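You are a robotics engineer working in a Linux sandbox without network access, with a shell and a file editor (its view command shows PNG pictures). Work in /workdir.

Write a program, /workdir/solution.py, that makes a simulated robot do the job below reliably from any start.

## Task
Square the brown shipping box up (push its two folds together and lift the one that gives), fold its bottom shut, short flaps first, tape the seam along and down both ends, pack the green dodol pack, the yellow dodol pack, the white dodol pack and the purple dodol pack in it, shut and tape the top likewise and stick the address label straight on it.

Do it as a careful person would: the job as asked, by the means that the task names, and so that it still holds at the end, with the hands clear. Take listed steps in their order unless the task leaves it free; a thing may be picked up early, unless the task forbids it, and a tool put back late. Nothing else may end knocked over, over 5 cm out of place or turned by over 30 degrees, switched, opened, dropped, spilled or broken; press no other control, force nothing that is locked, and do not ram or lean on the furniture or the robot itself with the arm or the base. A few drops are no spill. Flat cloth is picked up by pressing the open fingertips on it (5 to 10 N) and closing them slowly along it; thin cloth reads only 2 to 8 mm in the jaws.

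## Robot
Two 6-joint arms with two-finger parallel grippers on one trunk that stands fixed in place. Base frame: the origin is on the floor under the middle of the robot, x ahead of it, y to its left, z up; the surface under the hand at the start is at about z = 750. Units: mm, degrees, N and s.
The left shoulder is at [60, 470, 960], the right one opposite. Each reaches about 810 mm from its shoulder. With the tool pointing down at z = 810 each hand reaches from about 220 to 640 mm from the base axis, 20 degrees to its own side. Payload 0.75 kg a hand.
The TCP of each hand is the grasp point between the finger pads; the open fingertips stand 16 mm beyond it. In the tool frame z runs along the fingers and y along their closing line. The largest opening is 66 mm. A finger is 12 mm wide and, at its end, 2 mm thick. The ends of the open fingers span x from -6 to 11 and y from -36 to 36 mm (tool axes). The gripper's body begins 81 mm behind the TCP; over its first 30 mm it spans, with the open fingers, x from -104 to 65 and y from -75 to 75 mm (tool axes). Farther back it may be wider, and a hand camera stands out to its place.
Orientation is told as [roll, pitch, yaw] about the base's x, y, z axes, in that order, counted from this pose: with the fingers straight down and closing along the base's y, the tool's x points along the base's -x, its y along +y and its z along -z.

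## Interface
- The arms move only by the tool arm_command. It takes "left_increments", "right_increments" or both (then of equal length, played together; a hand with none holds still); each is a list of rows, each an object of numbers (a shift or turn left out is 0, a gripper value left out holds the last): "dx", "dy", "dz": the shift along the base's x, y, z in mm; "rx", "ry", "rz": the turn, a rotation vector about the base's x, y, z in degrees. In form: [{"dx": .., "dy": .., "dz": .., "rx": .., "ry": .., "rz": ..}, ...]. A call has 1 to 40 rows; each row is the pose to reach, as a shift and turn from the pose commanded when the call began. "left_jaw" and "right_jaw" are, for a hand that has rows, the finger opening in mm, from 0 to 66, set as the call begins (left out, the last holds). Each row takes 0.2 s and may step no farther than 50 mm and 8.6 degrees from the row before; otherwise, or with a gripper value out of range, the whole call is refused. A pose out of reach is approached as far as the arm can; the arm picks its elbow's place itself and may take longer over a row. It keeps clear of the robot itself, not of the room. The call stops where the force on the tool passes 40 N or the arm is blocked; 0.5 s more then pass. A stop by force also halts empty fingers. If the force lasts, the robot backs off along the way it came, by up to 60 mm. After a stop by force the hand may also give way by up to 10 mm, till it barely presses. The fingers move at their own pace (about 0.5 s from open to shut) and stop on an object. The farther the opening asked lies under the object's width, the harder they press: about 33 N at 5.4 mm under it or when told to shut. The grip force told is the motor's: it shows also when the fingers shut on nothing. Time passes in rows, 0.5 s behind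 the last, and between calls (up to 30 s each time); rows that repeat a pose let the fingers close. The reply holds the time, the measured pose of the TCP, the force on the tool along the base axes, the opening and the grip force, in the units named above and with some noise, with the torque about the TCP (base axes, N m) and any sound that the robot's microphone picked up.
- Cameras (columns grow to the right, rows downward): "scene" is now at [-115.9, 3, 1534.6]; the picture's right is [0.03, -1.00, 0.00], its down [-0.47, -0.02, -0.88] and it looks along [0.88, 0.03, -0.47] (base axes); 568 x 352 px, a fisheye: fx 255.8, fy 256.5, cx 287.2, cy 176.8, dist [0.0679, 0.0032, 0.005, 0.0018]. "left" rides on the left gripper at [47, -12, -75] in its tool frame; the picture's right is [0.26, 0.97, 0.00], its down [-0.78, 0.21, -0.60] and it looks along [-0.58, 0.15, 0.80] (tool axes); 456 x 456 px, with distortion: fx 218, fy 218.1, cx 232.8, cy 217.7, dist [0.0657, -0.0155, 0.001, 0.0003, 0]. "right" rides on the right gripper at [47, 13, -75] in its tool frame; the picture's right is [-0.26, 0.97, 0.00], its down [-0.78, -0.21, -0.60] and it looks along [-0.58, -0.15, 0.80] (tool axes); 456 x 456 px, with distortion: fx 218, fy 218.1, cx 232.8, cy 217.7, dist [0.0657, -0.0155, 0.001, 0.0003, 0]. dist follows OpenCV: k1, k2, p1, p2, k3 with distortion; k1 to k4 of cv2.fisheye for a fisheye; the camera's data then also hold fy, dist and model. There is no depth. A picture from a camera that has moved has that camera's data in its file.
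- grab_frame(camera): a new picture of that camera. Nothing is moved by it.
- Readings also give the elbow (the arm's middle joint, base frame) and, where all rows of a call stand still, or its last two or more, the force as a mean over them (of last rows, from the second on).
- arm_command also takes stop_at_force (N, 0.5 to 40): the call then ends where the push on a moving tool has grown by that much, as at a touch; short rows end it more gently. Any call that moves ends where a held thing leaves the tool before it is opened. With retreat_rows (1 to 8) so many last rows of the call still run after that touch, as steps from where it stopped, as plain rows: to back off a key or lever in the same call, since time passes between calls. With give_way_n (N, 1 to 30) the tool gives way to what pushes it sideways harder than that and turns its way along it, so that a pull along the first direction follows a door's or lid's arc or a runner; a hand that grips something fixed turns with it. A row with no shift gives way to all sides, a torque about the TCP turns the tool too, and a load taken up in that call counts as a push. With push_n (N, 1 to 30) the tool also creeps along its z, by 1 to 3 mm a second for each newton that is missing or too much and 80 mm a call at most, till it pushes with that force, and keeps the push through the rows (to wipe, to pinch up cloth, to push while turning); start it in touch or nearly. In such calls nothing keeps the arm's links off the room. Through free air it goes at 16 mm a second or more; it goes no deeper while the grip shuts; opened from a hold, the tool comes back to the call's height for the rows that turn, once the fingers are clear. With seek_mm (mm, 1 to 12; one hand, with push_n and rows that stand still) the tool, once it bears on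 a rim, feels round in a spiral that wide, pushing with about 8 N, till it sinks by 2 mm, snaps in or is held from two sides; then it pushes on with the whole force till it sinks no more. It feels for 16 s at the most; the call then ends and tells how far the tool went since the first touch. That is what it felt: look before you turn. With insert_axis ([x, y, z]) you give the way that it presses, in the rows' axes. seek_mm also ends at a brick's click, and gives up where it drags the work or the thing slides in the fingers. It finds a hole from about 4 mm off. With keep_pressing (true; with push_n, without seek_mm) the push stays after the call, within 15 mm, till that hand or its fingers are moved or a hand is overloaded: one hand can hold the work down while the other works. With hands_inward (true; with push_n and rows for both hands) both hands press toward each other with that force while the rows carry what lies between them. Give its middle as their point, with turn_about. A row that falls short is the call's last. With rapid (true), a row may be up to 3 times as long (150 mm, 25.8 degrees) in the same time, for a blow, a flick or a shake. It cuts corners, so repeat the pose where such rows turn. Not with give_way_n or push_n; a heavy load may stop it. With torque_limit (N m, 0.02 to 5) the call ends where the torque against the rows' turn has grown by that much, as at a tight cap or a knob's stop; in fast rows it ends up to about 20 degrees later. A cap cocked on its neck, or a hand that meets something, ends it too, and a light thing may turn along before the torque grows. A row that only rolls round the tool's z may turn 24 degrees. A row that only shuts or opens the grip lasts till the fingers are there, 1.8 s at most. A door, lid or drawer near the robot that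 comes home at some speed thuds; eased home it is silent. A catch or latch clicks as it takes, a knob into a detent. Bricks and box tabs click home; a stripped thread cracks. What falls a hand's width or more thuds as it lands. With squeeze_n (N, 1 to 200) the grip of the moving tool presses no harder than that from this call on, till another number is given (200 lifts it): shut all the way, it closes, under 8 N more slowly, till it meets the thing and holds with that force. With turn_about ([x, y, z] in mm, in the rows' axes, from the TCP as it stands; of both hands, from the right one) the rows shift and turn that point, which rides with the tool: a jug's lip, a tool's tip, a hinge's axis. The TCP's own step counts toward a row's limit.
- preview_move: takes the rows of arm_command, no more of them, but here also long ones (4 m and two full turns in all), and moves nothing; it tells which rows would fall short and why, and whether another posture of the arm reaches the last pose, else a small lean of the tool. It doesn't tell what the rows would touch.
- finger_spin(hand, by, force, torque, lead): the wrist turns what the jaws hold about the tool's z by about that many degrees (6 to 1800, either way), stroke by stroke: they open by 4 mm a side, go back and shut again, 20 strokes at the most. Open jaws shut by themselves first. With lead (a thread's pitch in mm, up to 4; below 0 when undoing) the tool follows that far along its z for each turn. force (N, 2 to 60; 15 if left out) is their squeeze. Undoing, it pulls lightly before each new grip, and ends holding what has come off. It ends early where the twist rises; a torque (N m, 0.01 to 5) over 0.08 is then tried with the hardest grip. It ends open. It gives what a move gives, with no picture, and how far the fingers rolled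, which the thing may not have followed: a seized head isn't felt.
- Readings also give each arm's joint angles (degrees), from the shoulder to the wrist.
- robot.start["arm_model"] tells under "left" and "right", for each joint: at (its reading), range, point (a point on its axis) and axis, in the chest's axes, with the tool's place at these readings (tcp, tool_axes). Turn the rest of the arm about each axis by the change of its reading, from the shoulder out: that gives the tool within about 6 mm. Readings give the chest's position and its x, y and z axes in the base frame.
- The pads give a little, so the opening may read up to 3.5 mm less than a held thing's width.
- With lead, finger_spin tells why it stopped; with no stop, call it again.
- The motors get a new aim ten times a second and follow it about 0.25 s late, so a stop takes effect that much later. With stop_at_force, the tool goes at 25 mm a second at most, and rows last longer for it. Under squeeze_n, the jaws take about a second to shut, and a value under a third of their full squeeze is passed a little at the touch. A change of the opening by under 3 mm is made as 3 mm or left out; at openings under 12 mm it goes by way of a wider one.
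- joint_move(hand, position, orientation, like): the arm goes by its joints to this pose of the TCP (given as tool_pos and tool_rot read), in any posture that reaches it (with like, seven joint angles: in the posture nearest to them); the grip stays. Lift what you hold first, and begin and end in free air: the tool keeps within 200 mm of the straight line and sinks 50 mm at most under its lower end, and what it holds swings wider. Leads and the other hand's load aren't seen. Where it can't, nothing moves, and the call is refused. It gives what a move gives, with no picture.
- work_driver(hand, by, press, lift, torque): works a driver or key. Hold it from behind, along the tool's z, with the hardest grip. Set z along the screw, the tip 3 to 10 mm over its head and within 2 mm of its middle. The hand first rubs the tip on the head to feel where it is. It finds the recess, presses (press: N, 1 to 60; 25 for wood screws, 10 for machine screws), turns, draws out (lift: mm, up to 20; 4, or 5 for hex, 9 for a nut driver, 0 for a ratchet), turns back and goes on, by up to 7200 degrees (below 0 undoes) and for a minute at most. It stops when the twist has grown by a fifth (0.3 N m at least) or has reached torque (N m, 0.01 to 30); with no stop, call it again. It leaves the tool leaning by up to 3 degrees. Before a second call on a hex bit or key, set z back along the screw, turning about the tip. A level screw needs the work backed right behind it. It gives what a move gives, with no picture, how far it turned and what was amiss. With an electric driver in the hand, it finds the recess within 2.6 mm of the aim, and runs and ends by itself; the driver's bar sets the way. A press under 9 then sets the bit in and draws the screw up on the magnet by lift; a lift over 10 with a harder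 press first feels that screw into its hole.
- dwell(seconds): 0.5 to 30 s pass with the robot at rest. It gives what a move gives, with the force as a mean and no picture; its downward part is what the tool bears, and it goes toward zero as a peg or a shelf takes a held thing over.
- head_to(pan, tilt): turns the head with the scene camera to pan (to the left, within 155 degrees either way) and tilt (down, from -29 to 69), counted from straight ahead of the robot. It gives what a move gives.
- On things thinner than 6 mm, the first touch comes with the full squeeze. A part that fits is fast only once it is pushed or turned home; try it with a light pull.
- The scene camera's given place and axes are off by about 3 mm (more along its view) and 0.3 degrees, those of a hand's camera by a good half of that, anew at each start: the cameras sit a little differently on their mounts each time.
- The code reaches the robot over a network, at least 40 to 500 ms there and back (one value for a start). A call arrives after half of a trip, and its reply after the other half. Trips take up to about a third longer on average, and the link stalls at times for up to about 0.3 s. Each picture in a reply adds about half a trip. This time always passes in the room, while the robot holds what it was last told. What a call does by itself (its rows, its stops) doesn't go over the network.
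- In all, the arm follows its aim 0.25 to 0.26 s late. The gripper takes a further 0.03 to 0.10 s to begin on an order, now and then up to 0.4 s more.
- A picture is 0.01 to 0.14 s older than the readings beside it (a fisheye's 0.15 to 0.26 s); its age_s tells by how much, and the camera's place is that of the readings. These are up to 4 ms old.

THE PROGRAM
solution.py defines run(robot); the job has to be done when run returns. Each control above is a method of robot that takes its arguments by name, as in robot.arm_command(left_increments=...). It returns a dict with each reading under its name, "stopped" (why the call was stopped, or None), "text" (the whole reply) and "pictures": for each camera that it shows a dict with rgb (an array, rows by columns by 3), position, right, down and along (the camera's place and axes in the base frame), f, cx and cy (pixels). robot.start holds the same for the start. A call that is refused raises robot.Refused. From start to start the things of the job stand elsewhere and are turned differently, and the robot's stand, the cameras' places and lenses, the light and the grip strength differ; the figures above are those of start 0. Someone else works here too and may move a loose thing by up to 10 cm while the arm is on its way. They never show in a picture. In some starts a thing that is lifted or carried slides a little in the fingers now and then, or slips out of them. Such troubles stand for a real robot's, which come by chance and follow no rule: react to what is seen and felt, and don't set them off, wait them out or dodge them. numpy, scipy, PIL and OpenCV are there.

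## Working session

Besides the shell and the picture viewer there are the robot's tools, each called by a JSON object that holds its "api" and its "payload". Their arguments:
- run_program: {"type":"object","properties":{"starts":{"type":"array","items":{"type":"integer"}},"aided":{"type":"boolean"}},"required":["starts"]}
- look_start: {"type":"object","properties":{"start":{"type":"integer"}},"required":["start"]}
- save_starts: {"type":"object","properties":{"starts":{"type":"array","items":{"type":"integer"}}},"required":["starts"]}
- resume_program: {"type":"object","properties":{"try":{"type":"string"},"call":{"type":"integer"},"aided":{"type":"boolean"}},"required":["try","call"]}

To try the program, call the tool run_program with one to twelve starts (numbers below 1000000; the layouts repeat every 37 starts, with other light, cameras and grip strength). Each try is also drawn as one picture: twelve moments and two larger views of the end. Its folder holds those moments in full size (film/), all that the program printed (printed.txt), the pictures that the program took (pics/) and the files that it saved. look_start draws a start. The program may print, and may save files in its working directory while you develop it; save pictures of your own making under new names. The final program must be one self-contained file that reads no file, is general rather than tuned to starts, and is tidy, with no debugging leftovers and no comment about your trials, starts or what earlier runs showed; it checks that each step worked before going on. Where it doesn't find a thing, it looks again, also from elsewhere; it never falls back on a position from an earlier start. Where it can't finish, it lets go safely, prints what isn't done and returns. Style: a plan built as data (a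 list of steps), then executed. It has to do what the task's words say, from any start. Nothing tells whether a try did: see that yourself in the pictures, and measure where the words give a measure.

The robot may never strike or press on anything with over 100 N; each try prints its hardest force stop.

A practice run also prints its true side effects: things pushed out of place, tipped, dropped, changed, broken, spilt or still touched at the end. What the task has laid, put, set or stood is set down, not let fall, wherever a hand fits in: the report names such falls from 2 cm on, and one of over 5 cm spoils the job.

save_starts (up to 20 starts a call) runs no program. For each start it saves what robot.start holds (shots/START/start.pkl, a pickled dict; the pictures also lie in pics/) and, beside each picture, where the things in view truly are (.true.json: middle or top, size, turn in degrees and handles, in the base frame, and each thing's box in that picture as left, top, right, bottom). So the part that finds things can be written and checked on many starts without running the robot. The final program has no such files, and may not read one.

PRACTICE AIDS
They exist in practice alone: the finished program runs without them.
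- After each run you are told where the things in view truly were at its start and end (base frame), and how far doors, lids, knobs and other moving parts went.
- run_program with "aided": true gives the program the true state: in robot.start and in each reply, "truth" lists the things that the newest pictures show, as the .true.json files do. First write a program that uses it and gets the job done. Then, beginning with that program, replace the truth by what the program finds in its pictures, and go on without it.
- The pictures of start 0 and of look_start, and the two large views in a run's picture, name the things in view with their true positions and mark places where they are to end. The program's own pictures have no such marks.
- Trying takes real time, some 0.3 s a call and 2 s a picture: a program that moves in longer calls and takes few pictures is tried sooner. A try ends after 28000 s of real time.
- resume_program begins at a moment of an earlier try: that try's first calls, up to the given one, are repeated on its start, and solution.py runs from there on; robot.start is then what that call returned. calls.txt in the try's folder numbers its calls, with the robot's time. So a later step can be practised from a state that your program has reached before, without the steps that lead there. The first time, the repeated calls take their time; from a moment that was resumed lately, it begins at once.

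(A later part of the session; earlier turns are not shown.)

{"api": "resume_program", "payload": {"try": "019_start26", "call": 54, "aided": true}}

```text
start 26: the program ran to its end; ended at 154 s after 30 calls; force stops 0; side effects: none; picture: runs/021_start26/film.png
truly, at the start (base frame, mm): brown shipping box middle [440.0, -97.0, 752.0], turned -90.0 degrees; green dodol pack middle [346.0, 207.0, 768.0], turned -170.0 degrees; brown shipping box inside top [398.0, -97.0, 833.0], turned -90.0 degrees; yellow dodol pack middle [330.0, 98.0, 768.0], turned 0.0 degrees; white dodol pack middle [467.0, 196.0, 768.0], turned -100.0 degrees; purple dodol pack middle [448.0, 98.0, 768.0], turned 6.0 degrees; address label middle [563.0, 158.0, 825.0], turned -90.0 degrees; brown shipping box left bottom flap middle [355.0, -67.0, 758.0], turned to 0.0 degrees (shut 90.0, open 0.0); brown shipping box front bottom flap middle [351.0, -97.0, 752.0], turned to 0.0 degrees (shut 90.0, open 0.0); brown shipping box left wall middle [440.0, -67.0, 758.0], turned to 2.0 degrees (shut 90.0, open 0.0); brown shipping box back bottom flap middle [351.0, -257.0, 761.0], turned to 0.0 degrees (shut 90.0, open 0.0); brown shipping box back wall middle [440.0, -257.0, 761.0], turned to 178.0 degrees (shut 90.0, open 0.0); brown shipping box left top flap middle [525.0, -67.0, 758.0], turned to 0.0 degrees (shut 90.0, open 0.0); brown shipping box front top flap middle [529.0, -97.0, 752.0], turned to 0.0 degrees (shut 90.0, open 0.0); brown shipping box back top flap middle [529.0, -257.0, 761.0], turned to 0.0 degrees (shut 90.0, open 0.0); label feeder middle [601.0, 158.0, 787.0], turned -90.0 degrees
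truly, at the end (base frame, mm): brown shipping box middle [472.0, -76.0, 879.0], turned 91.0 degrees; green dodol pack middle [346.0, 207.0, 768.0], turned -170.0 degrees; brown shipping box inside top [390.0, -77.0, 921.0], turned 91.0 degrees; yellow dodol pack middle [330.0, 98.0, 768.0], turned 0.0 degrees; white dodol pack middle [467.0, 196.0, 768.0], turned -100.0 degrees; purple dodol pack middle [449.0, 111.0, 768.0], turned 2.0 degrees; address label middle [563.0, 158.0, 825.0], turned -90.0 degrees; brown shipping box right bottom flap middle [387.0, -1.0, 934.0], turned to 74.2 degrees (shut 90.0, open 0.0); brown shipping box left bottom flap middle [393.0, -146.0, 931.0], turned to 78.4 degrees (shut 90.0, open 0.0); brown shipping box left wall middle [392.0, -186.0, 879.0], turned to 87.6 degrees (shut 90.0, open 0.0); brown shipping box right wall middle [388.0, 38.0, 879.0], turned to 87.6 degrees (shut 90.0, open 0.0); brown shipping box back bottom flap middle [308.0, -72.0, 968.0], turned to -0.6 degrees (shut 90.0, open 0.0); brown shipping box front bottom flap middle [473.0, -76.0, 968.0], turned to -0.7 degrees (shut 90.0, open 0.0); brown shipping box back wall middle [308.0, -72.0, 879.0], turned to 92.4 degrees (shut 90.0, open 0.0); brown shipping box left top flap middle [392.0, -186.0, 794.0], turned to 0.0 degrees (shut 90.0, open 0.0); brown shipping box right top flap middle [388.0, 38.0, 794.0], turned to -0.0 degrees (shut 90.0, open 0.0)
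truly, parts that move: brown shipping box left bottom flap turns from 90 (shut) to 0 (open) degrees: 0 at the start, 0 to 130 on the way, 78.4 at the end; brown shipping box front bottom flap turns from 90 (shut) to 0 (open) degrees: 0 at the start, -0.7 to 0.1 on the way, -0.7 at the end; brown shipping box left wall turns from 90 (shut) to 0 (open) degrees: 2 at the start, 2 to 88.2 on the way, 87.6 at the end; brown shipping box back bottom flap turns from 90 (shut) to 0 (open) degrees: 0 at the start, -2.7 to 0 on the way, -0.6 at the end; brown shipping box back wall turns from 90 (shut) to 0 (open) degrees: 178 at the start, 91.8 to 178 on the way, 92.4 at the end; brown shipping box left top flap turns from 90 (shut) to 0 (open) degrees: 0 at the start, 0 to 0 on the way, 0 at the end; brown shipping box front top flap turns from 90 (shut) to 0 (open) degrees: 0 at the start, -0.2 to 0.4 on the way, 0.4 at the end; brown shipping box back top flap turns from 90 (shut) to 0 (open) degrees: 0 at the start, -0.2 to 0.7 on the way, 0.7 at the end
box at [ 440.9 -189.9  879.1] x [1.0, -0.02, -0.0] z [-0.0, -0.0, -1.0] n 10 err 1.6
turned l t104 [ 446.4   77.9 1014.8] e [0.4 0.  1.5] 0.2 F [ 0. -1.  0.] w 0.0
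turned r t104 [ 308.4  -75.3 1058. ] e [-0.7  0.6 -0.1] 0.4 F [ -8. -13.  -7.] w 40.3
 box [472.0, -79.0, 879.0] yaw 91.0 tilt 90 rbf=0 bbf=0 fbf=0 lbf=0 bw=92 lw=87 rtf=0 btf=0 ftf=0
box at [390. -77. 879.] x [-0.0, -1.0, -0.0] z [-0.0, 0.0, -1.0] n 10 err 2.2
a45 l t122 [394.3   8.5 984. ] e [ 4.2  3.6 -0.8] 0.8 F [-10.  14.  -1.] w 0.0
a45 r t122 [ 395.5 -167.3  983.8] e [ 5.6 -4.3  1.7] 0.6 F [ -7. -10.  -2.] w 0.0
 box [471.0, -79.0, 879.0] yaw 91.0 tilt 90 lbf=38 rbf=38 lw=87 fbf=0 bbf=0 bw=92 ltf=0 rtf=0 ftf=0
box at [389.6 -77.2 879. ] x [0.0, -1.0, 0.0] z [-0.0, -0.0, -1.0] n 10 err 2.3
a90 l t125 [394.7 -18.8 950.4] e [4.7 2.6 2.9] 0.7 F [-10.  15.  -0.] w 0.0
a90 r t125 [ 395.6 -138.7  951. ] e [ 5.7 -3.5  4.4] 1.2 F [ -9. -12.  -0.] w 0.0
 box [471.0, -79.0, 879.0] yaw 91.0 tilt 90 lbf=80 rbf=81 lw=87 fbf=0 bbf=0 bw=92 ltf=0 rtf=0 ftf=0
box at [389.6 -77.2 879. ] x [0.0, -1.0, 0.0] z [-0.0, -0.0, -1.0] n 10 err 2.3
r90 l t129 [ 390.3   77.5 1040.9] e [ 0.2 -0.5 -3.1] 0.4 F [11. -7.  2.] w 0.0
r90 r t129 [ 390.4 -237.  1038.9] e [ 0.6 -0.5  0.3] 0.4 F [11.  4.  0.] w 0.0
 box [470.0, -80.0, 879.0] yaw 91.0 tilt 90 lbf=41 rbf=41 lw=87 fbf=0 bbf=0 bw=92 ltf=0 rtf=0 ftf=0
box at [388.6 -77.7 879. ] x [-0.0, -1.0, 0.0] z [-0.0, -0.0, -1.0] n 10 err 2.6
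a130 l t134 [389.5 -19.  912.5] e [-0.6 -2.9  3.9] 0.7 F [-11.  13.  -0.] w 0.0
a130 r t134 [ 390.9 -142.5  909.6] e [1.  0.8 2.2] 0.6 F [3. 4. 6.] w 0.0
 box [472.0, -79.0, 879.0] yaw 91.0 tilt 90 lbf=126 lw=87 bw=92 bbf=0 fbf=0 ltf=0 rtf=0 ftf=0 btf=0
box at [390.2 -77.1 879. ] x [-0.01, -1.0, -0.0] z [-0.0, 0.0, -1.0] n 10 err 2.7
r130 l t154 [ 392.2   77.  1042.6] e [ 2.  -1.  -1.4] 0.3 F [11. -8.  1.] w 0.0
r130 r t154 [ 389.3 -235.4 1038.1] e [-0.6  1.1 -0.5] 0.3 F [10.  4.  1.] w 0.0
 box [472.0, -76.0, 879.0] yaw 91.0 tilt 90 rbf=74 lbf=78 lw=87 bbf=0 fbf=0 bw=92 ltf=0 rtf=0 btf=0
box at [390.1 -73.8 879. ] x [0.0, -1.0, -0.0] z [-0.0, 0.0, -1.0] n 10 err 2.5
```

```bash
cd /workdir; ls; cat mk.sh; ls runs | tail -5
```

```text
__pycache__
dev.py
dry.py
exp
mk.sh
mont.py
pics
runs
shots
solution.py
src
start0
v
#!/bin/bash
# usage: mk.sh files...  -> solution.py
cat "$@" > /workdir/solution.py && python3 -m py_compile /workdir/solution.py && echo built
017_start26
018_start26
019_start26
020_start26
021_start26
```

```bash
cd /workdir; cat src/base.py src/cam.py src/boxmodel.py
```

```text
import math
import time

import cv2
import numpy as np
from scipy.optimize import least_squares
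from scipy.spatial.transform import Rotation

# ---------------------------------------------------------------- geometry

UP = np.array([0.0, 0.0, 1.0])
TOOL_DOWN = np.diag([-1.0, 1.0, -1.0])
SIDE = {"left": 1.0, "right": -1.0}
OTHER = {"left": "right", "right": "left"}


def vec(*v):
    return np.array(v, float)


def unit(v):
    v = np.asarray(v, float)
    return v / np.linalg.norm(v)


def rot(axis, degrees):
    return Rotation.from_rotvec(unit(axis) * math.radians(degrees)).as_matrix()


def rotvec(R):
    return np.degrees(Rotation.from_matrix(R).as_rotvec())


def from_rotvec(v):
    return Rotation.from_rotvec(np.radians(v)).as_matrix()


def pose(R=None, p=None):
    T = np.eye(4)
    if R is not None:
        T[:3, :3] = R
    if p is not None:
        T[:3, 3] = p
    return T


def inv(T):
    return pose(T[:3, :3].T, -T[:3, :3].T @ T[:3, 3])


def apply(T, points):
    return np.asarray(points, float) @ T[:3, :3].T + T[:3, 3]


def shifted(T, d):
    return pose(T[:3, :3], T[:3, 3] + np.asarray(d, float))


def tool_axes(along, closing):
    """Axes of a tool whose fingers point `along` and close as nearly as can be along `closing`."""
    z = unit(along)
    y = unit(np.asarray(closing, float) - z * np.dot(closing, z))
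    return np.column_stack([np.cross(y, z), y, z])


def blend(A, B, t):
    R = from_rotvec(t * rotvec(B[:3, :3] @ A[:3, :3].T)) @ A[:3, :3]
    return pose(R, A[:3, 3] + t * (B[:3, 3] - A[:3, 3]))


def gap(A, B):
    """Distance (mm) and angle (degrees) between two poses."""
    return np.linalg.norm(A[:3, 3] - B[:3, 3]), np.linalg.norm(rotvec(B[:3, :3] @ A[:3, :3].T))


def wrap(degrees, period=360.0):
    return (degrees + period / 2) % period - period / 2


# ---------------------------------------------------------------- arm kinematics

UPPER_ARM, UPPER_ARM_BEND, FOREARM, HAND_LENGTH = 305.9, 11.31, 300.0, 199.8
JOINT_LOW = vec(-175, -104, 2, -175, -105, -175)
JOINT_HIGH = vec(175, 70, 178, 175, 126, 175)
Y_AXIS = vec(0, 1, 0)


def shoulder(hand):
    return vec(60, 470 * SIDE[hand], 960)


def forward(hand, q):
    """Tool pose, elbow and wrist for six joint angles."""
    s = -SIDE[hand]
    R = rot(UP, s * q[0])
    elbow = shoulder(hand) + R @ rot(Y_AXIS, q[1] + UPPER_ARM_BEND) @ (UP * UPPER_ARM)
    R = R @ rot(Y_AXIS, q[1] + q[2])
    wrist = elbow + R[:, 2] * FOREARM
    R = R @ rot(UP, s * q[3]) @ rot(Y_AXIS, q[4]) @ rot(UP, s * q[5])
    return pose(R, wrist + R[:, 2] * HAND_LENGTH), elbow, wrist


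def postures(hand, T):
    """Both wrist postures for a tool pose, within the joints' ranges or not; none if it is too far."""
    s = -SIDE[hand]
    w = T[:3, 3] - T[:3, 2] * HAND_LENGTH - shoulder(hand)
    d = np.linalg.norm(w)
    if not 60 < d < UPPER_ARM + FOREARM - 0.5:
        return []
    swing = math.degrees(math.atan2(w[1], w[0]))
    lift = math.degrees(math.acos((UPPER_ARM ** 2 + d * d - FOREARM ** 2) / (2 * UPPER_ARM * d)))
    bend = 180 - math.degrees(math.acos((UPPER_ARM ** 2 + FOREARM ** 2 - d * d) / (2 * UPPER_ARM * FOREARM)))
    q1 = math.degrees(math.acos(w[2] / d)) - lift - UPPER_ARM_BEND
    q2 = bend + UPPER_ARM_BEND
    M = (rot(UP, swing) @ rot(Y_AXIS, q1 + q2)).T @ T[:3, :3]
    a = math.degrees(math.atan2(M[1, 2], M[0, 2]))
    b = math.degrees(math.acos(np.clip(M[2, 2], -1, 1)))
    c = math.degrees(math.atan2(M[2, 1], -M[2, 0]))
    return [vec(s * swing, q1, q2, s * a, b, s * c),
            vec(s * swing, q1, q2, s * wrap(a + 180), -b, s * wrap(c + 180))]


def joint_margin(q):
    return float(min((q - JOINT_LOW).min(), (JOINT_HIGH - q).min()))


def read_pose(reply, hand):
    R = Rotation.from_euler("xyz", reply[hand + "_tool_rot"], degrees=True).as_matrix() @ TOOL_DOWN
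    return pose(R, reply[hand + "_tool_pos"])


def read_joints(reply, hand):
    return np.delete(np.array(reply[hand + "_joint angles"], float), 2)


def euler(T):
    return [float(a) for a in Rotation.from_matrix(T[:3, :3] @ TOOL_DOWN.T).as_euler("xyz", degrees=True)]


# ---------------------------------------------------------------- cameras

class View:
    """A picture with the lens and the pose (camera to base) it was taken with."""

    def __init__(self, picture):
        self.rgb = np.asarray(picture["rgb"])
        axes = np.column_stack([picture["right"], picture["down"], picture["along"]])
        self.T = pose(Rotation.from_matrix(axes).as_matrix(), picture["position"])
        self.f = vec(picture["f"], picture.get("fy", picture["f"]))
        self.c = vec(picture["cx"], picture["cy"])
        self.dist = np.asarray(picture["dist"], float)
        self.fisheye = picture["model"] == "fisheye"

    def pixels(self, points):
        """Where points of the camera's own frame show; far outside the picture if behind it."""
        P = np.asarray(points, float)
        x, y, z = P[..., 0], P[..., 1], P[..., 2]
        k = self.dist
        if self.fisheye:
            r = np.hypot(x, y) + 1e-9
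            t = np.arctan2(r, z)
            s = t * (1 + k[0] * t ** 2 + k[1] * t ** 4 + k[2] * t ** 6 + k[3] * t ** 8) / r
            u, v = x * s, y * s
        else:
            z = np.maximum(z, 1e-3)
            x, y = x / z, y / z
            r2 = np.minimum(x * x + y * y, 3.0)
            s = 1 + k[0] * r2 + k[1] * r2 ** 2 + k[4] * r2 ** 3
            u = x * s + 2 * k[2] * x * y + k[3] * (r2 + 2 * x * x)
            v = y * s + k[2] * (r2 + 2 * y * y) + 2 * k[3] * x * y
        return np.stack([u, v], -1) * self.f + self.c

    def project(self, points):
        return self.pixels(apply(inv(self.T), points))

    def rays(self, pixels):
        """Unit directions, in the base frame, that these pixels look along."""
        px = np.asarray(pixels, float)
        K = np.array([[self.f[0], 0, self.c[0]], [0, self.f[1], self.c[1]], [0, 0, 1]])
        undistort = cv2.fisheye.undistortPoints if self.fisheye else cv2.undistortPoints
        xy = undistort(px.reshape(-1, 1, 2), K, self.dist).reshape(-1, 2)
        d = np.c_[xy, np.ones(len(xy))] @ self.T[:3, :3].T
        return (d / np.linalg.norm(d, axis=1, keepdims=True)).reshape(px.shape[:-1] + (3,))

    def on_level(self, pixels, z):
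        d = self.rays(pixels)
        return self.T[:3, 3] + d * ((z - self.T[2, 3]) / d[..., 2:3])

    def sample(self, points, image=None):
        """The picture's values at a grid of points."""
        px = self.project(points).astype(np.float32)
        return cv2.remap(self.rgb if image is None else image, px[..., 0], px[..., 1], cv2.INTER_LINEAR)


# ---------------------------------------------------------------- the box as twelve hinged plates

TABLE_Z = 750.0
LENGTH, WIDTH, BOARD, FLAP, SLOT = 220.0, 160.0, 3.5, 81.0, 3.0
HALF_HEIGHT = (48.0, 44.0, 48.0, 44.0)
BOTTOM, TOP = 0, 1


def box_plates(square, flaps):
    """Middles, axes and half sizes of the four walls and eight flaps in the box's own frame.

    x runs along the long walls and z toward the top. `square` is 90 when squared up; flaps[end][wall]
    is 0 for a flap in line with its wall and 90 for a shut one. Walls 0 and 2 are the long ones.
    """
    a = math.radians(square)
    across = vec(-math.cos(a), math.sin(a), 0)
    outward = vec(math.sin(a), math.cos(a), 0)
    x, y = vec(1, 0, 0), vec(0, 1, 0)
    middle = np.array([-across * WIDTH / 2, -x * LENGTH / 2, across * WIDTH / 2, x * LENGTH / 2])
    normal = np.array([-y, -outward, y, outward])
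    along = np.array([x, across, x, across])
    middle = middle + normal * BOARD / 2
    height = np.array(HALF_HEIGHT)
    half = vec(LENGTH, WIDTH, LENGTH, WIDTH) / 2
    up = np.tile(UP, (4, 1))
    middles, axes = [middle], [np.stack([along, up, normal], -1)]
    sizes = [np.c_[half, height, np.full(4, BOARD / 2)]]
    for end, sign in ((BOTTOM, -1), (TOP, 1)):
        t = np.radians(flaps[end])[:, None]
        out = sign * up * np.cos(t) - normal * np.sin(t)
        middles.append(middle + sign * up * height[:, None] + out * FLAP / 2)
        axes.append(np.stack([along, out, normal * np.cos(t) + sign * up * np.sin(t)], -1))
        sizes.append(np.c_[half - SLOT, np.full(4, FLAP / 2), np.full(4, BOARD / 2)])
    return np.concatenate(middles), np.concatenate(axes), np.concatenate(sizes)


class Box:
    def __init__(self, T, square=90.0, flaps=None):
        self.T, self.square = T, square
        self.flaps = np.zeros((2, 4)) if flaps is None else np.array(flaps, float)

    def plates(self):
        middles, axes, sizes = box_plates(self.square, self.flaps)
        return apply(self.T, middles), self.T[:3, :3] @ axes, sizes


def hits(plates, origin, rays):
    """Distance along each ray to each plate; infinite where it misses."""
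    middles, axes, sizes = plates
    o = np.einsum("pi,pij->pj", origin - middles, axes)
    d = np.einsum("ni,pij->npj", rays, axes)
    d = np.where(np.abs(d) < 1e-9, 1e-9, d)
    a, b = (-sizes - o) / d, (sizes - o) / d
    near, far = np.minimum(a, b).max(-1), np.maximum(a, b).min(-1)
    return np.where((near <= far) & (near > 0), near, np.inf)
```

```bash
cd /workdir; cat src/arms.py src/debug.py exp/e13.py; cat dry.py
```

```text
# ---------------------------------------------------------------- moving soft arms accurately

SAG = vec(0, 0.19, 0.10, 0.7, 0.4, 0)
FRICTION = vec(0.19, 0.62, 0.25, 0.24, 0.33, 0.30)
FRICTION_PER_LOAD = vec(0, 0.07, 0.11, 0, 0, 0)
HOME_POSTURE = vec(0, 0, 90, 0, 90, 0)
ROW_KEYS = ("dx", "dy", "dz", "rx", "ry", "rz")


class Failed(Exception):
    """A step did not work."""


def gravity_torques(hand, q, load):
    """What each joint bears, in N m; `load` is a held mass (kg) and its middle in the tool's frame."""
    T, elbow, wrist = forward(hand, q)
    s, base = -SIDE[hand], shoulder(hand)
    pitch = rot(UP, s * q[0])[:, 1]
    forearm = unit(wrist - elbow)
    axes = np.array([UP, pitch, pitch, s * forearm, rot(forearm, s * q[3]) @ pitch, s * T[:3, 2]])
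    origins = np.array([base, base, elbow, wrist, wrist, wrist])
    torques = np.zeros(6)
    for mass, middle, joints in ((0.8, base + 0.75 * (elbow - base), 2), (0.75, elbow + 0.55 * (wrist - elbow), 3),
                                 (0.9, apply(T, (-8, 0, -120)), 6), (load[0], apply(T, load[1]), 6)):
        moments = np.cross((middle - origins[:joints]) / 1000, -9.81 * mass * UP)
        torques[:joints] += (axes[:joints] * moments).sum(1)
    return torques


def nearest_posture(hand, T, like):
    found = postures(hand, T)
    return min(found, key=lambda q: np.abs(wrap(q - like))[3:].sum()) if found else None


def in_range(q, margin=3.0):
    return q is not None and joint_margin(q) > margin and q[2] > 24


class Arm:
    """One arm: its calibration, what it was last told and the joint angles it truly has."""

    def __init__(self, hand, reply):
        self.hand = hand
        self.offsets = np.zeros(6)
        self.mount = np.eye(4)
        self.load = (0.0, np.zeros(3))
        self.lean = np.zeros(6)
        self.bias = np.zeros(6)
        self.read(reply)
        self.told, self.aim_q = self.read_T, self.q

    def read(self, reply):
        self.read_T = read_pose(reply, self.hand)
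        joints = read_joints(reply, self.hand)
        solved = nearest_posture(self.hand, self.read_T, joints)
        self.read_q = solved if solved is not None and np.abs(solved - joints).max() < 1.5 else joints
        self.opening = reply[self.hand + "_gripper_width"]
        self.force = np.array(reply[self.hand + "_wrist_force"])

    @property
    def q(self):
        return self.read_q + self.offsets

    @property
    def T(self):
        return forward(self.hand, self.q)[0]

    @property
    def aim(self):
        return forward(self.hand, self.aim_q)[0]

    def solve(self, poses):
        """Joint angles along a path, or None where the arm cannot follow it."""
        path, q = [], self.aim_q
        for T in poses:
            nxt = nearest_posture(self.hand, T, q)
            if not in_range(nxt, 1.5) or np.abs(nxt - q).max() > 70:
                return None
            path.append(nxt)
            q = nxt
        return path

    def order(self, q):
        """The pose to tell the robot so that the joints come to rest at q, sag and friction allowed for."""
        self.lean = np.clip(self.lean + 2.5 * (q - self.aim_q), -1, 1)
        self.aim_q = q
        return self.told_for(q)

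    def told_for(self, q):
        torques = gravity_torques(self.hand, q, self.load)
        told = q - self.offsets - SAG * torques + self.lean * (FRICTION + FRICTION_PER_LOAD * np.abs(torques)) + self.bias
        told = np.clip(told, JOINT_LOW + 0.5, JOINT_HIGH - 0.5)
        told[2] = max(told[2], 19.0)
        return forward(self.hand, told)[0]


def spaced(starts, paths, step, turn):
    """The paths of one or two hands cut into rows that keep in step with each other."""
    rows, at = {h: [] for h in paths}, dict(starts)
    for i in range(max(map(len, paths.values()))):
        to = {h: p[min(i, len(p) - 1)] for h, p in paths.items()}
        n = max(1, math.ceil(max(max(np.divide(gap(at[h], to[h]), (step, turn))) for h in paths)))
        for h in paths:
            rows[h] += [blend(at[h], to[h], (k + 1) / n) for k in range(n)]
        at = to
    return rows


class Body:
    """Both arms and the cameras, in true coordinates."""

    def __init__(self, robot):
        self.robot = robot
        self.reply = robot.start
        self.arms = {h: Arm(h, robot.start) for h in SIDE}
        self.scene_fix = np.eye(4)

    def __getitem__(self, hand):
        return self.arms[hand]

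    def call(self, name, **arguments):
        self.reply = getattr(self.robot, name)(**arguments)
        for arm in self.arms.values():
            arm.read(self.reply)
        return self.reply["stopped"]

    def send(self, told, jaws=None, **options):
        """Plays told poses; after a stop, takes the place where the arms are as their aim."""
        rows = spaced({h: self[h].told for h in told}, told, 48, 8.3)
        for k in range(0, len(next(iter(rows.values()))), 40):
            arguments = dict(options)
            for hand, poses in rows.items():
                A = self[hand].told
                arguments[hand + "_increments"] = [
                    dict(zip(ROW_KEYS, map(float, np.r_[B[:3, 3] - A[:3, 3], rotvec(B[:3, :3] @ A[:3, :3].T)])))
                    for B in poses[k:k + 40]]
                self[hand].told = poses[k:k + 40][-1]
                if jaws and hand in jaws:
                    arguments[hand + "_jaw"] = float(jaws[hand])
            stopped = self.call("arm_command", **arguments)
            if stopped:
                print("stopped:", stopped)
                for hand in rows:
                    self.swing(hand, self[hand].T, self[hand].q)
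                return stopped
        return None

    def go(self, paths, jaws=None, step=36.0, turn=7.0, hold=0, **options):
        """Moves one or both hands along straight lines through the given poses."""
        rows = spaced({h: self[h].aim for h in paths}, paths, step, turn)
        solved = {h: self[h].solve(poses) for h, poses in rows.items()}
        for hand, path in solved.items():
            if path is None:
                raise Failed(f"the {hand} hand cannot follow a path to {paths[hand][-1][:3, 3].round()}")
        told = {h: [self[h].order(q) for q in path + path[-1:] * hold] for h, path in solved.items()}
        return self.send(told, jaws, **options)

    def move(self, hand, *poses, jaw=None, **options):
        return self.go({hand: list(poses)}, None if jaw is None else {hand: jaw}, **options)

    def grip(self, hand, opening, **options):
        return self.send({hand: [self[hand].told] * 2}, {hand: opening}, **options)

    def swing(self, hand, T, like=HOME_POSTURE):
        """Goes by the joints; this also makes the told pose known exactly."""
        arm = self[hand]
        q = nearest_posture(hand, T, like)
        arm.lean, arm.aim_q = np.clip(q - arm.q, -1, 1), q
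        arm.told = arm.told_for(q)
        return self.call("joint_move", hand=hand, position=[float(x) for x in arm.told[:3, 3]],
                         orientation=euler(arm.told), like=[float(x) for x in np.insert(q, 2, 0)])

    def settle(self, *hands, within=1.5, tries=4):
        """Takes out what error remains in free air."""
        for _ in range(tries):
            told = {}
            for hand in hands:
                arm = self[hand]
                distance, angle = gap(arm.T, arm.aim)
                if distance > within or angle > 0.5 * within:
                    error = arm.aim_q - arm.q
                    error[np.abs(error) < 0.06] = 0
                    back = error * arm.lean < 0
                    arm.bias = np.clip(arm.bias + np.where(back, 0.6, 1.0) * error, -4, 4)
                    arm.lean = np.clip(arm.lean + 4.0 * error, -1, 1)
                    told[hand] = [arm.told_for(arm.aim_q)]
            if not told:
                return
            self.send(told)

    def look(self, camera):
        reply = self.robot.grab_frame(camera=camera)
        view = View(reply["pictures"][camera])
        if camera in SIDE:
            arm = self[camera]
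            view.in_tool, view.read_q = inv(arm.read_T) @ view.T, arm.read_q
            view.T = arm.T @ arm.mount @ view.in_tool
        else:
            view.T = self.scene_fix @ view.T
        view.reply = reply
        return view

import pickle, json, os
np.set_printoptions(precision=1, suppress=True, linewidth=200)
KNOWN = {26: {"left": vec(-.13, .14, -.58, 1.04, .21, 1.6), "right": vec(-.75, -.7, .62, 2.43, -.74, -.73)}}

def truth(r):
    return {x["name"].replace("brown shipping box", "box"): x for x in r.get("truth", [])}

def snap(b, cam, name=None):
    v = b.look(cam)
    if name:
        with open(name + ".pkl", "wb") as f:
            pickle.dump(dict(v.reply, readings={k: x for k, x in b.reply.items() if k not in ("pictures", "truth")}, camT=v.T, tools={h: b[h].T for h in SIDE}), f)
        cv2.imwrite(name + ".png", v.rgb[:, :, ::-1])
    return v

def show(b, tag, *hands):
    for h in hands or SIDE:
        a = b[h]
        print(tag, h[0], "t%.0f" % b.reply["time_s"], a.T[:3, 3], "e", a.T[:3, 3] - a.aim[:3, 3], "%.1f" % gap(a.T, a.aim)[1], "F", a.force.round(), "w", a.opening)

def down(p, yaw=0, tilt=0, az=None):
    """tool down, turned by yaw, leaning so that it points toward azimuth az"""
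    az = yaw if az is None else az
    return pose(rot(rot(UP, az) @ vec(0, -1, 0), tilt) @ rot(UP, yaw) @ TOOL_DOWN if tilt else rot(UP, yaw) @ TOOL_DOWN, p)

def boxtruth(r, tag=""):
    t = truth(r)
    s = tag
    if "box" in t: s += " box %s yaw %s tilt %s" % (t["box"]["centre"], t["box"]["yaw"], t["box"]["tilt"])
    for k, x in t.items():
        if k.startswith("box ") and "now" in x: s += " %s=%d" % ("".join(w[0] for w in k.split()[1:]), x["now"])
    print(s)

def begin(robot, start=26, sync=True):
    b = Body(robot)
    for h in SIDE:
        b[h].offsets = KNOWN[start][h]
        b[h].aim_q = b[h].q
        if sync: b.swing(h, b[h].T, b[h].q)
    return b

def guntruth(r, tag=""):
    t = truth(r)
    print(tag, [(k, {a: v for a, v in x.items() if a not in ("name", "box")}) for k, x in t.items() if "tape" in k])

def aim_cam(h, campos, target, up=UP, below=20):
    """tool pose whose camera stands at campos and sees target `below` degrees from the middle, away from the fingers"""
    Rc = Rotation.from_matrix(CAM_AXES[h]).as_matrix()
    z = unit(np.asarray(target, float) - campos)
    y = unit(up - z * np.dot(up, z))
    C = np.column_stack([np.cross(y, z), y, z]) @ rot(vec(1, 0, 0), -below)
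    R = C @ Rc.T
    return pose(R, np.asarray(campos, float) - R @ CAM_AT[h])
CAM_AT = {"left": vec(47, -12, -75), "right": vec(47, 13, -75)}
CAM_AXES = {"left": np.array([[0.26, 0.97, 0.0], [-0.78, 0.21, -0.6], [-0.58, 0.15, 0.8]]).T, "right": np.array([[-0.26, 0.97, 0.0], [-0.78, -0.21, -0.6], [-0.58, -0.15, 0.8]]).T}

ROLLER = vec(141, -50, 0)
def gun_in_hand(b, H0, r):
    x = truth(r)["red tape gun"]; T = b["right"].T
    def make(p): return pose(from_rotvec((p[4], p[0], p[5])), (p[1], p[2], p[3])) @ H0
    def res(p):
        G = T @ make(p)
        return np.r_[G[:3, 3] - x["centre"], apply(G, (-93.6, -18, 0)) - x["handles"][0], (math.degrees(math.acos(G[2, 2])) - x["tilt"]), p[4] * 0.7, p[5] * 0.3, p[1:4] * 0.02]
    f = least_squares(res, np.zeros(6)); print("in hand", f.x, "%.1f" % np.abs(f.fun).max())
    return make(f.x)

def touching(R, point, at):
    """pose with axes R whose tool-frame point `at` lies on `point`"""
    return pose(R, np.asarray(point, float) - R @ np.asarray(at, float))

def lean(az, t):
    """unit vector leaning t from straight down toward azimuth az"""
    a, t = math.radians(az), math.radians(t)
    return vec(math.cos(a) * math.sin(t), math.sin(a) * math.sin(t), -math.cos(t))

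def best_flip(b, hand, poses):
    """the path as given or rolled by 180, whichever keeps the joints farther from their ends"""
    best = None
    for flip in (0, 180):
        path = [T @ pose(rot(UP, flip)) for T in poses]
        for q in postures(hand, path[0]):
            qs = []
            for T in spaced({0: path[0]}, {0: path}, 30, 6)[0]:
                n = nearest_posture(hand, T, q)
                if n is None or np.abs(n - q).max() > 40: qs = None; break
                qs.append(n); q = n
            if qs is None: continue
            score = min(min(joint_margin(q) for q in qs), 25) - 0.05 * np.abs(qs[0] - b[hand].q)[3:].sum()
            if best is None or score > best[0]: best = (score, path, qs)
    if best is None: raise Failed("no path for " + hand)
    print(hand, "score %.0f" % best[0], best[2][0], best[2][-1])
    return best[1], best[2][0]

def boxpose(r):
    """box frame from the truth of its walls and flaps"""
    t = truth(r); P, Q = [], []
    M = box_plates(90, np.zeros((2, 4)))[0]
    for w, n in enumerate(("front", "right", "back", "left")):
        x = t.get("box %s wall" % n) if w else t.get("box")
        if x: P.append(M[w]); Q.append(x["centre"])
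        for e, s in (("bottom", -1), ("top", 1)):
            x = t.get("box %s %s flap" % (n, e))
            if x: P.append(M[w] + UP * s * HALF_HEIGHT[w]); Q.append(x["pivot"])
    P, Q = np.array(P), np.array(Q, float)
    R = Rotation.align_vectors(Q - Q.mean(0), P - P.mean(0))[0].as_matrix()
    T = pose(R, Q.mean(0) - R @ P.mean(0))
    print("box at", T[:3, 3], "x", T[:3, 0].round(2).tolist(), "z", T[:3, 2].round(2).tolist(), "n", len(P), "err %.1f" % np.abs(apply(T, P) - Q).max())
    return T

def run(robot):
    b = begin(robot)
    B = boxpose(snap(b, "scene", "s0").reply)
    def rep(tag, cam="scene"): show(b, tag); r = snap(b, cam, tag).reply; boxtruth(r); return boxpose(r)
    H = inv(B) @ b["right"].T
    def at(yaw, c): return pose(rot(UP, yaw) @ np.diag([1., -1, -1]), c) @ H
    b.move("right", shifted(b["right"].aim, (0, 0, 20)), at(-45, (410, -150, 899)), at(-90, (400, -120, 899)), at(-90, (390, -75, 899)), step=20)
    b.move("right", at(-90, (390, -75, 878)), step=6)
    b.grip("right", 40)
    b.move("right", shifted(b["right"].aim, (0, 0, 70)), jaw=40)
    B = rep("turned")
    c = B[:3, 3]; yaw = math.degrees(math.atan2(B[1, 0], B[0, 0])) + 90
    S = pose(rot(UP, yaw), (c[0], c[1], 923))
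    def finger(h, a, r, tilt, off=3.5):
        s = SIDE[h]; a = math.radians(a)
        u, w = r * math.sin(a) - off * math.cos(a), r * math.cos(a) + off * math.sin(a)
        return S @ touching(tool_axes(lean(-90 * s, tilt), (1, 0, 0)), (0, s * (110 - u), w), (3.5, 0, 16))
    def both(a, off=3.5): return {h: finger(h, a, 58, np.interp(a, (0, 90, 130), (50, 25, 15)) if h == "left" else np.interp(a, (0, 90), (50, 10)), off + 5) for h in SIDE}
    def go(*states, **kw): return b.go({h: [s[h] for s in states] for h in SIDE}, **kw)
    pre = both(0, 30)
    b.move("right", b["right"].aim, jaw=0); b.move("left", b["left"].aim, jaw=0)
    for h in SIDE:
        b.move(h, shifted(b[h].aim, (0, 0, 30)))
        b.swing(h, shifted(pre[h], (0, SIDE[h] * 30, 60)))
    go(pre); b.settle("left", "right")
    def off(tag):
        T = {h: b[h].aim for h in SIDE}
        go({h: shifted(T[h], (0, 0, 30)) for h in SIDE}, {h: shifted(pre[h], (0, 0, 50)) for h in SIDE}, step=15); rep(tag)
    go(*[both(a) for a in (0, 15, 30, 45)], step=10); rep("a45")
    go(*[both(a) for a in (60, 75, 90)], step=10); rep("a90")
    off("r90")
    go(*[both(a) for a in (30, 45, 60, 75, 90, 105, 120, 130)], step=12); rep("a130")
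    b.call("dwell", seconds=15)
    off("r130")
#!/usr/bin/env python3
# dry.py state.pkl [solution.py]: runs the program on a purely kinematic robot (pictures and truth frozen) to check reach
import sys,pickle,os,runpy,numpy as np
S=runpy.run_path(os.path.abspath(sys.argv[2] if len(sys.argv)>2 else '/workdir/solution.py'))
globals().update({k:v for k,v in S.items() if not k.startswith('__')})
r=pickle.load(open(sys.argv[1],'rb'))
class Fake:
    class Refused(Exception): pass
    def __init__(s):
        s.frame=r; s.state=dict(r.get('readings',r)); s.start=dict(s.state); s.state['stopped']=None
        s.T={h:read_pose(s.state,h) for h in SIDE}; s.q={h:read_joints(s.state,h) for h in SIDE}
    def out(s,dt):
        s.state['time_s']+=dt
        for h in SIDE:
            s.state[h+'_tool_pos']=list(s.T[h][:3,3]); s.state[h+'_tool_rot']=euler(s.T[h]); s.state[h+'_joint angles']=list(np.insert(s.q[h],2,0))
        return dict(s.state)
    def arm_command(s,**a):
        n=0
        for h in SIDE:
            A=s.T[h]
            for row in a.get(h+'_increments',[]):
                s.T[h]=pose(from_rotvec([row[k] for k in('rx','ry','rz')])@A[:3,:3],A[:3,3]+[row[k] for k in('dx','dy','dz')])
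                s.q[h]=nearest_posture(h,s.T[h],s.q[h]); n=len(a[h+'_increments'])
            if h+'_jaw' in a: s.state[h+'_gripper_width']=a[h+'_jaw']
        return s.out(0.7+0.2*n)
    def joint_move(s,hand,position,orientation,like):
        s.T[hand]=read_pose({hand+'_tool_pos':position,hand+'_tool_rot':orientation},hand); s.q[hand]=nearest_posture(hand,s.T[hand],np.delete(like,2)); return s.out(2)
    def head_to(s,**a): return s.out(1)
    def dwell(s,seconds): return s.out(seconds)
    def grab_frame(s,camera): return dict(s.frame,pictures={camera:list(s.frame['pictures'].values())[0]})
os.makedirs('/tmp/dry',exist_ok=True); os.chdir('/tmp/dry')
g=S['run'].__globals__
g['Body'].settle=lambda *a,**k:None
for n in ('show','boxtruth'): g[n]=lambda *a,**k:None
f=Fake(); S['run'](f); print('dry ok, t',f.state['time_s'])
```

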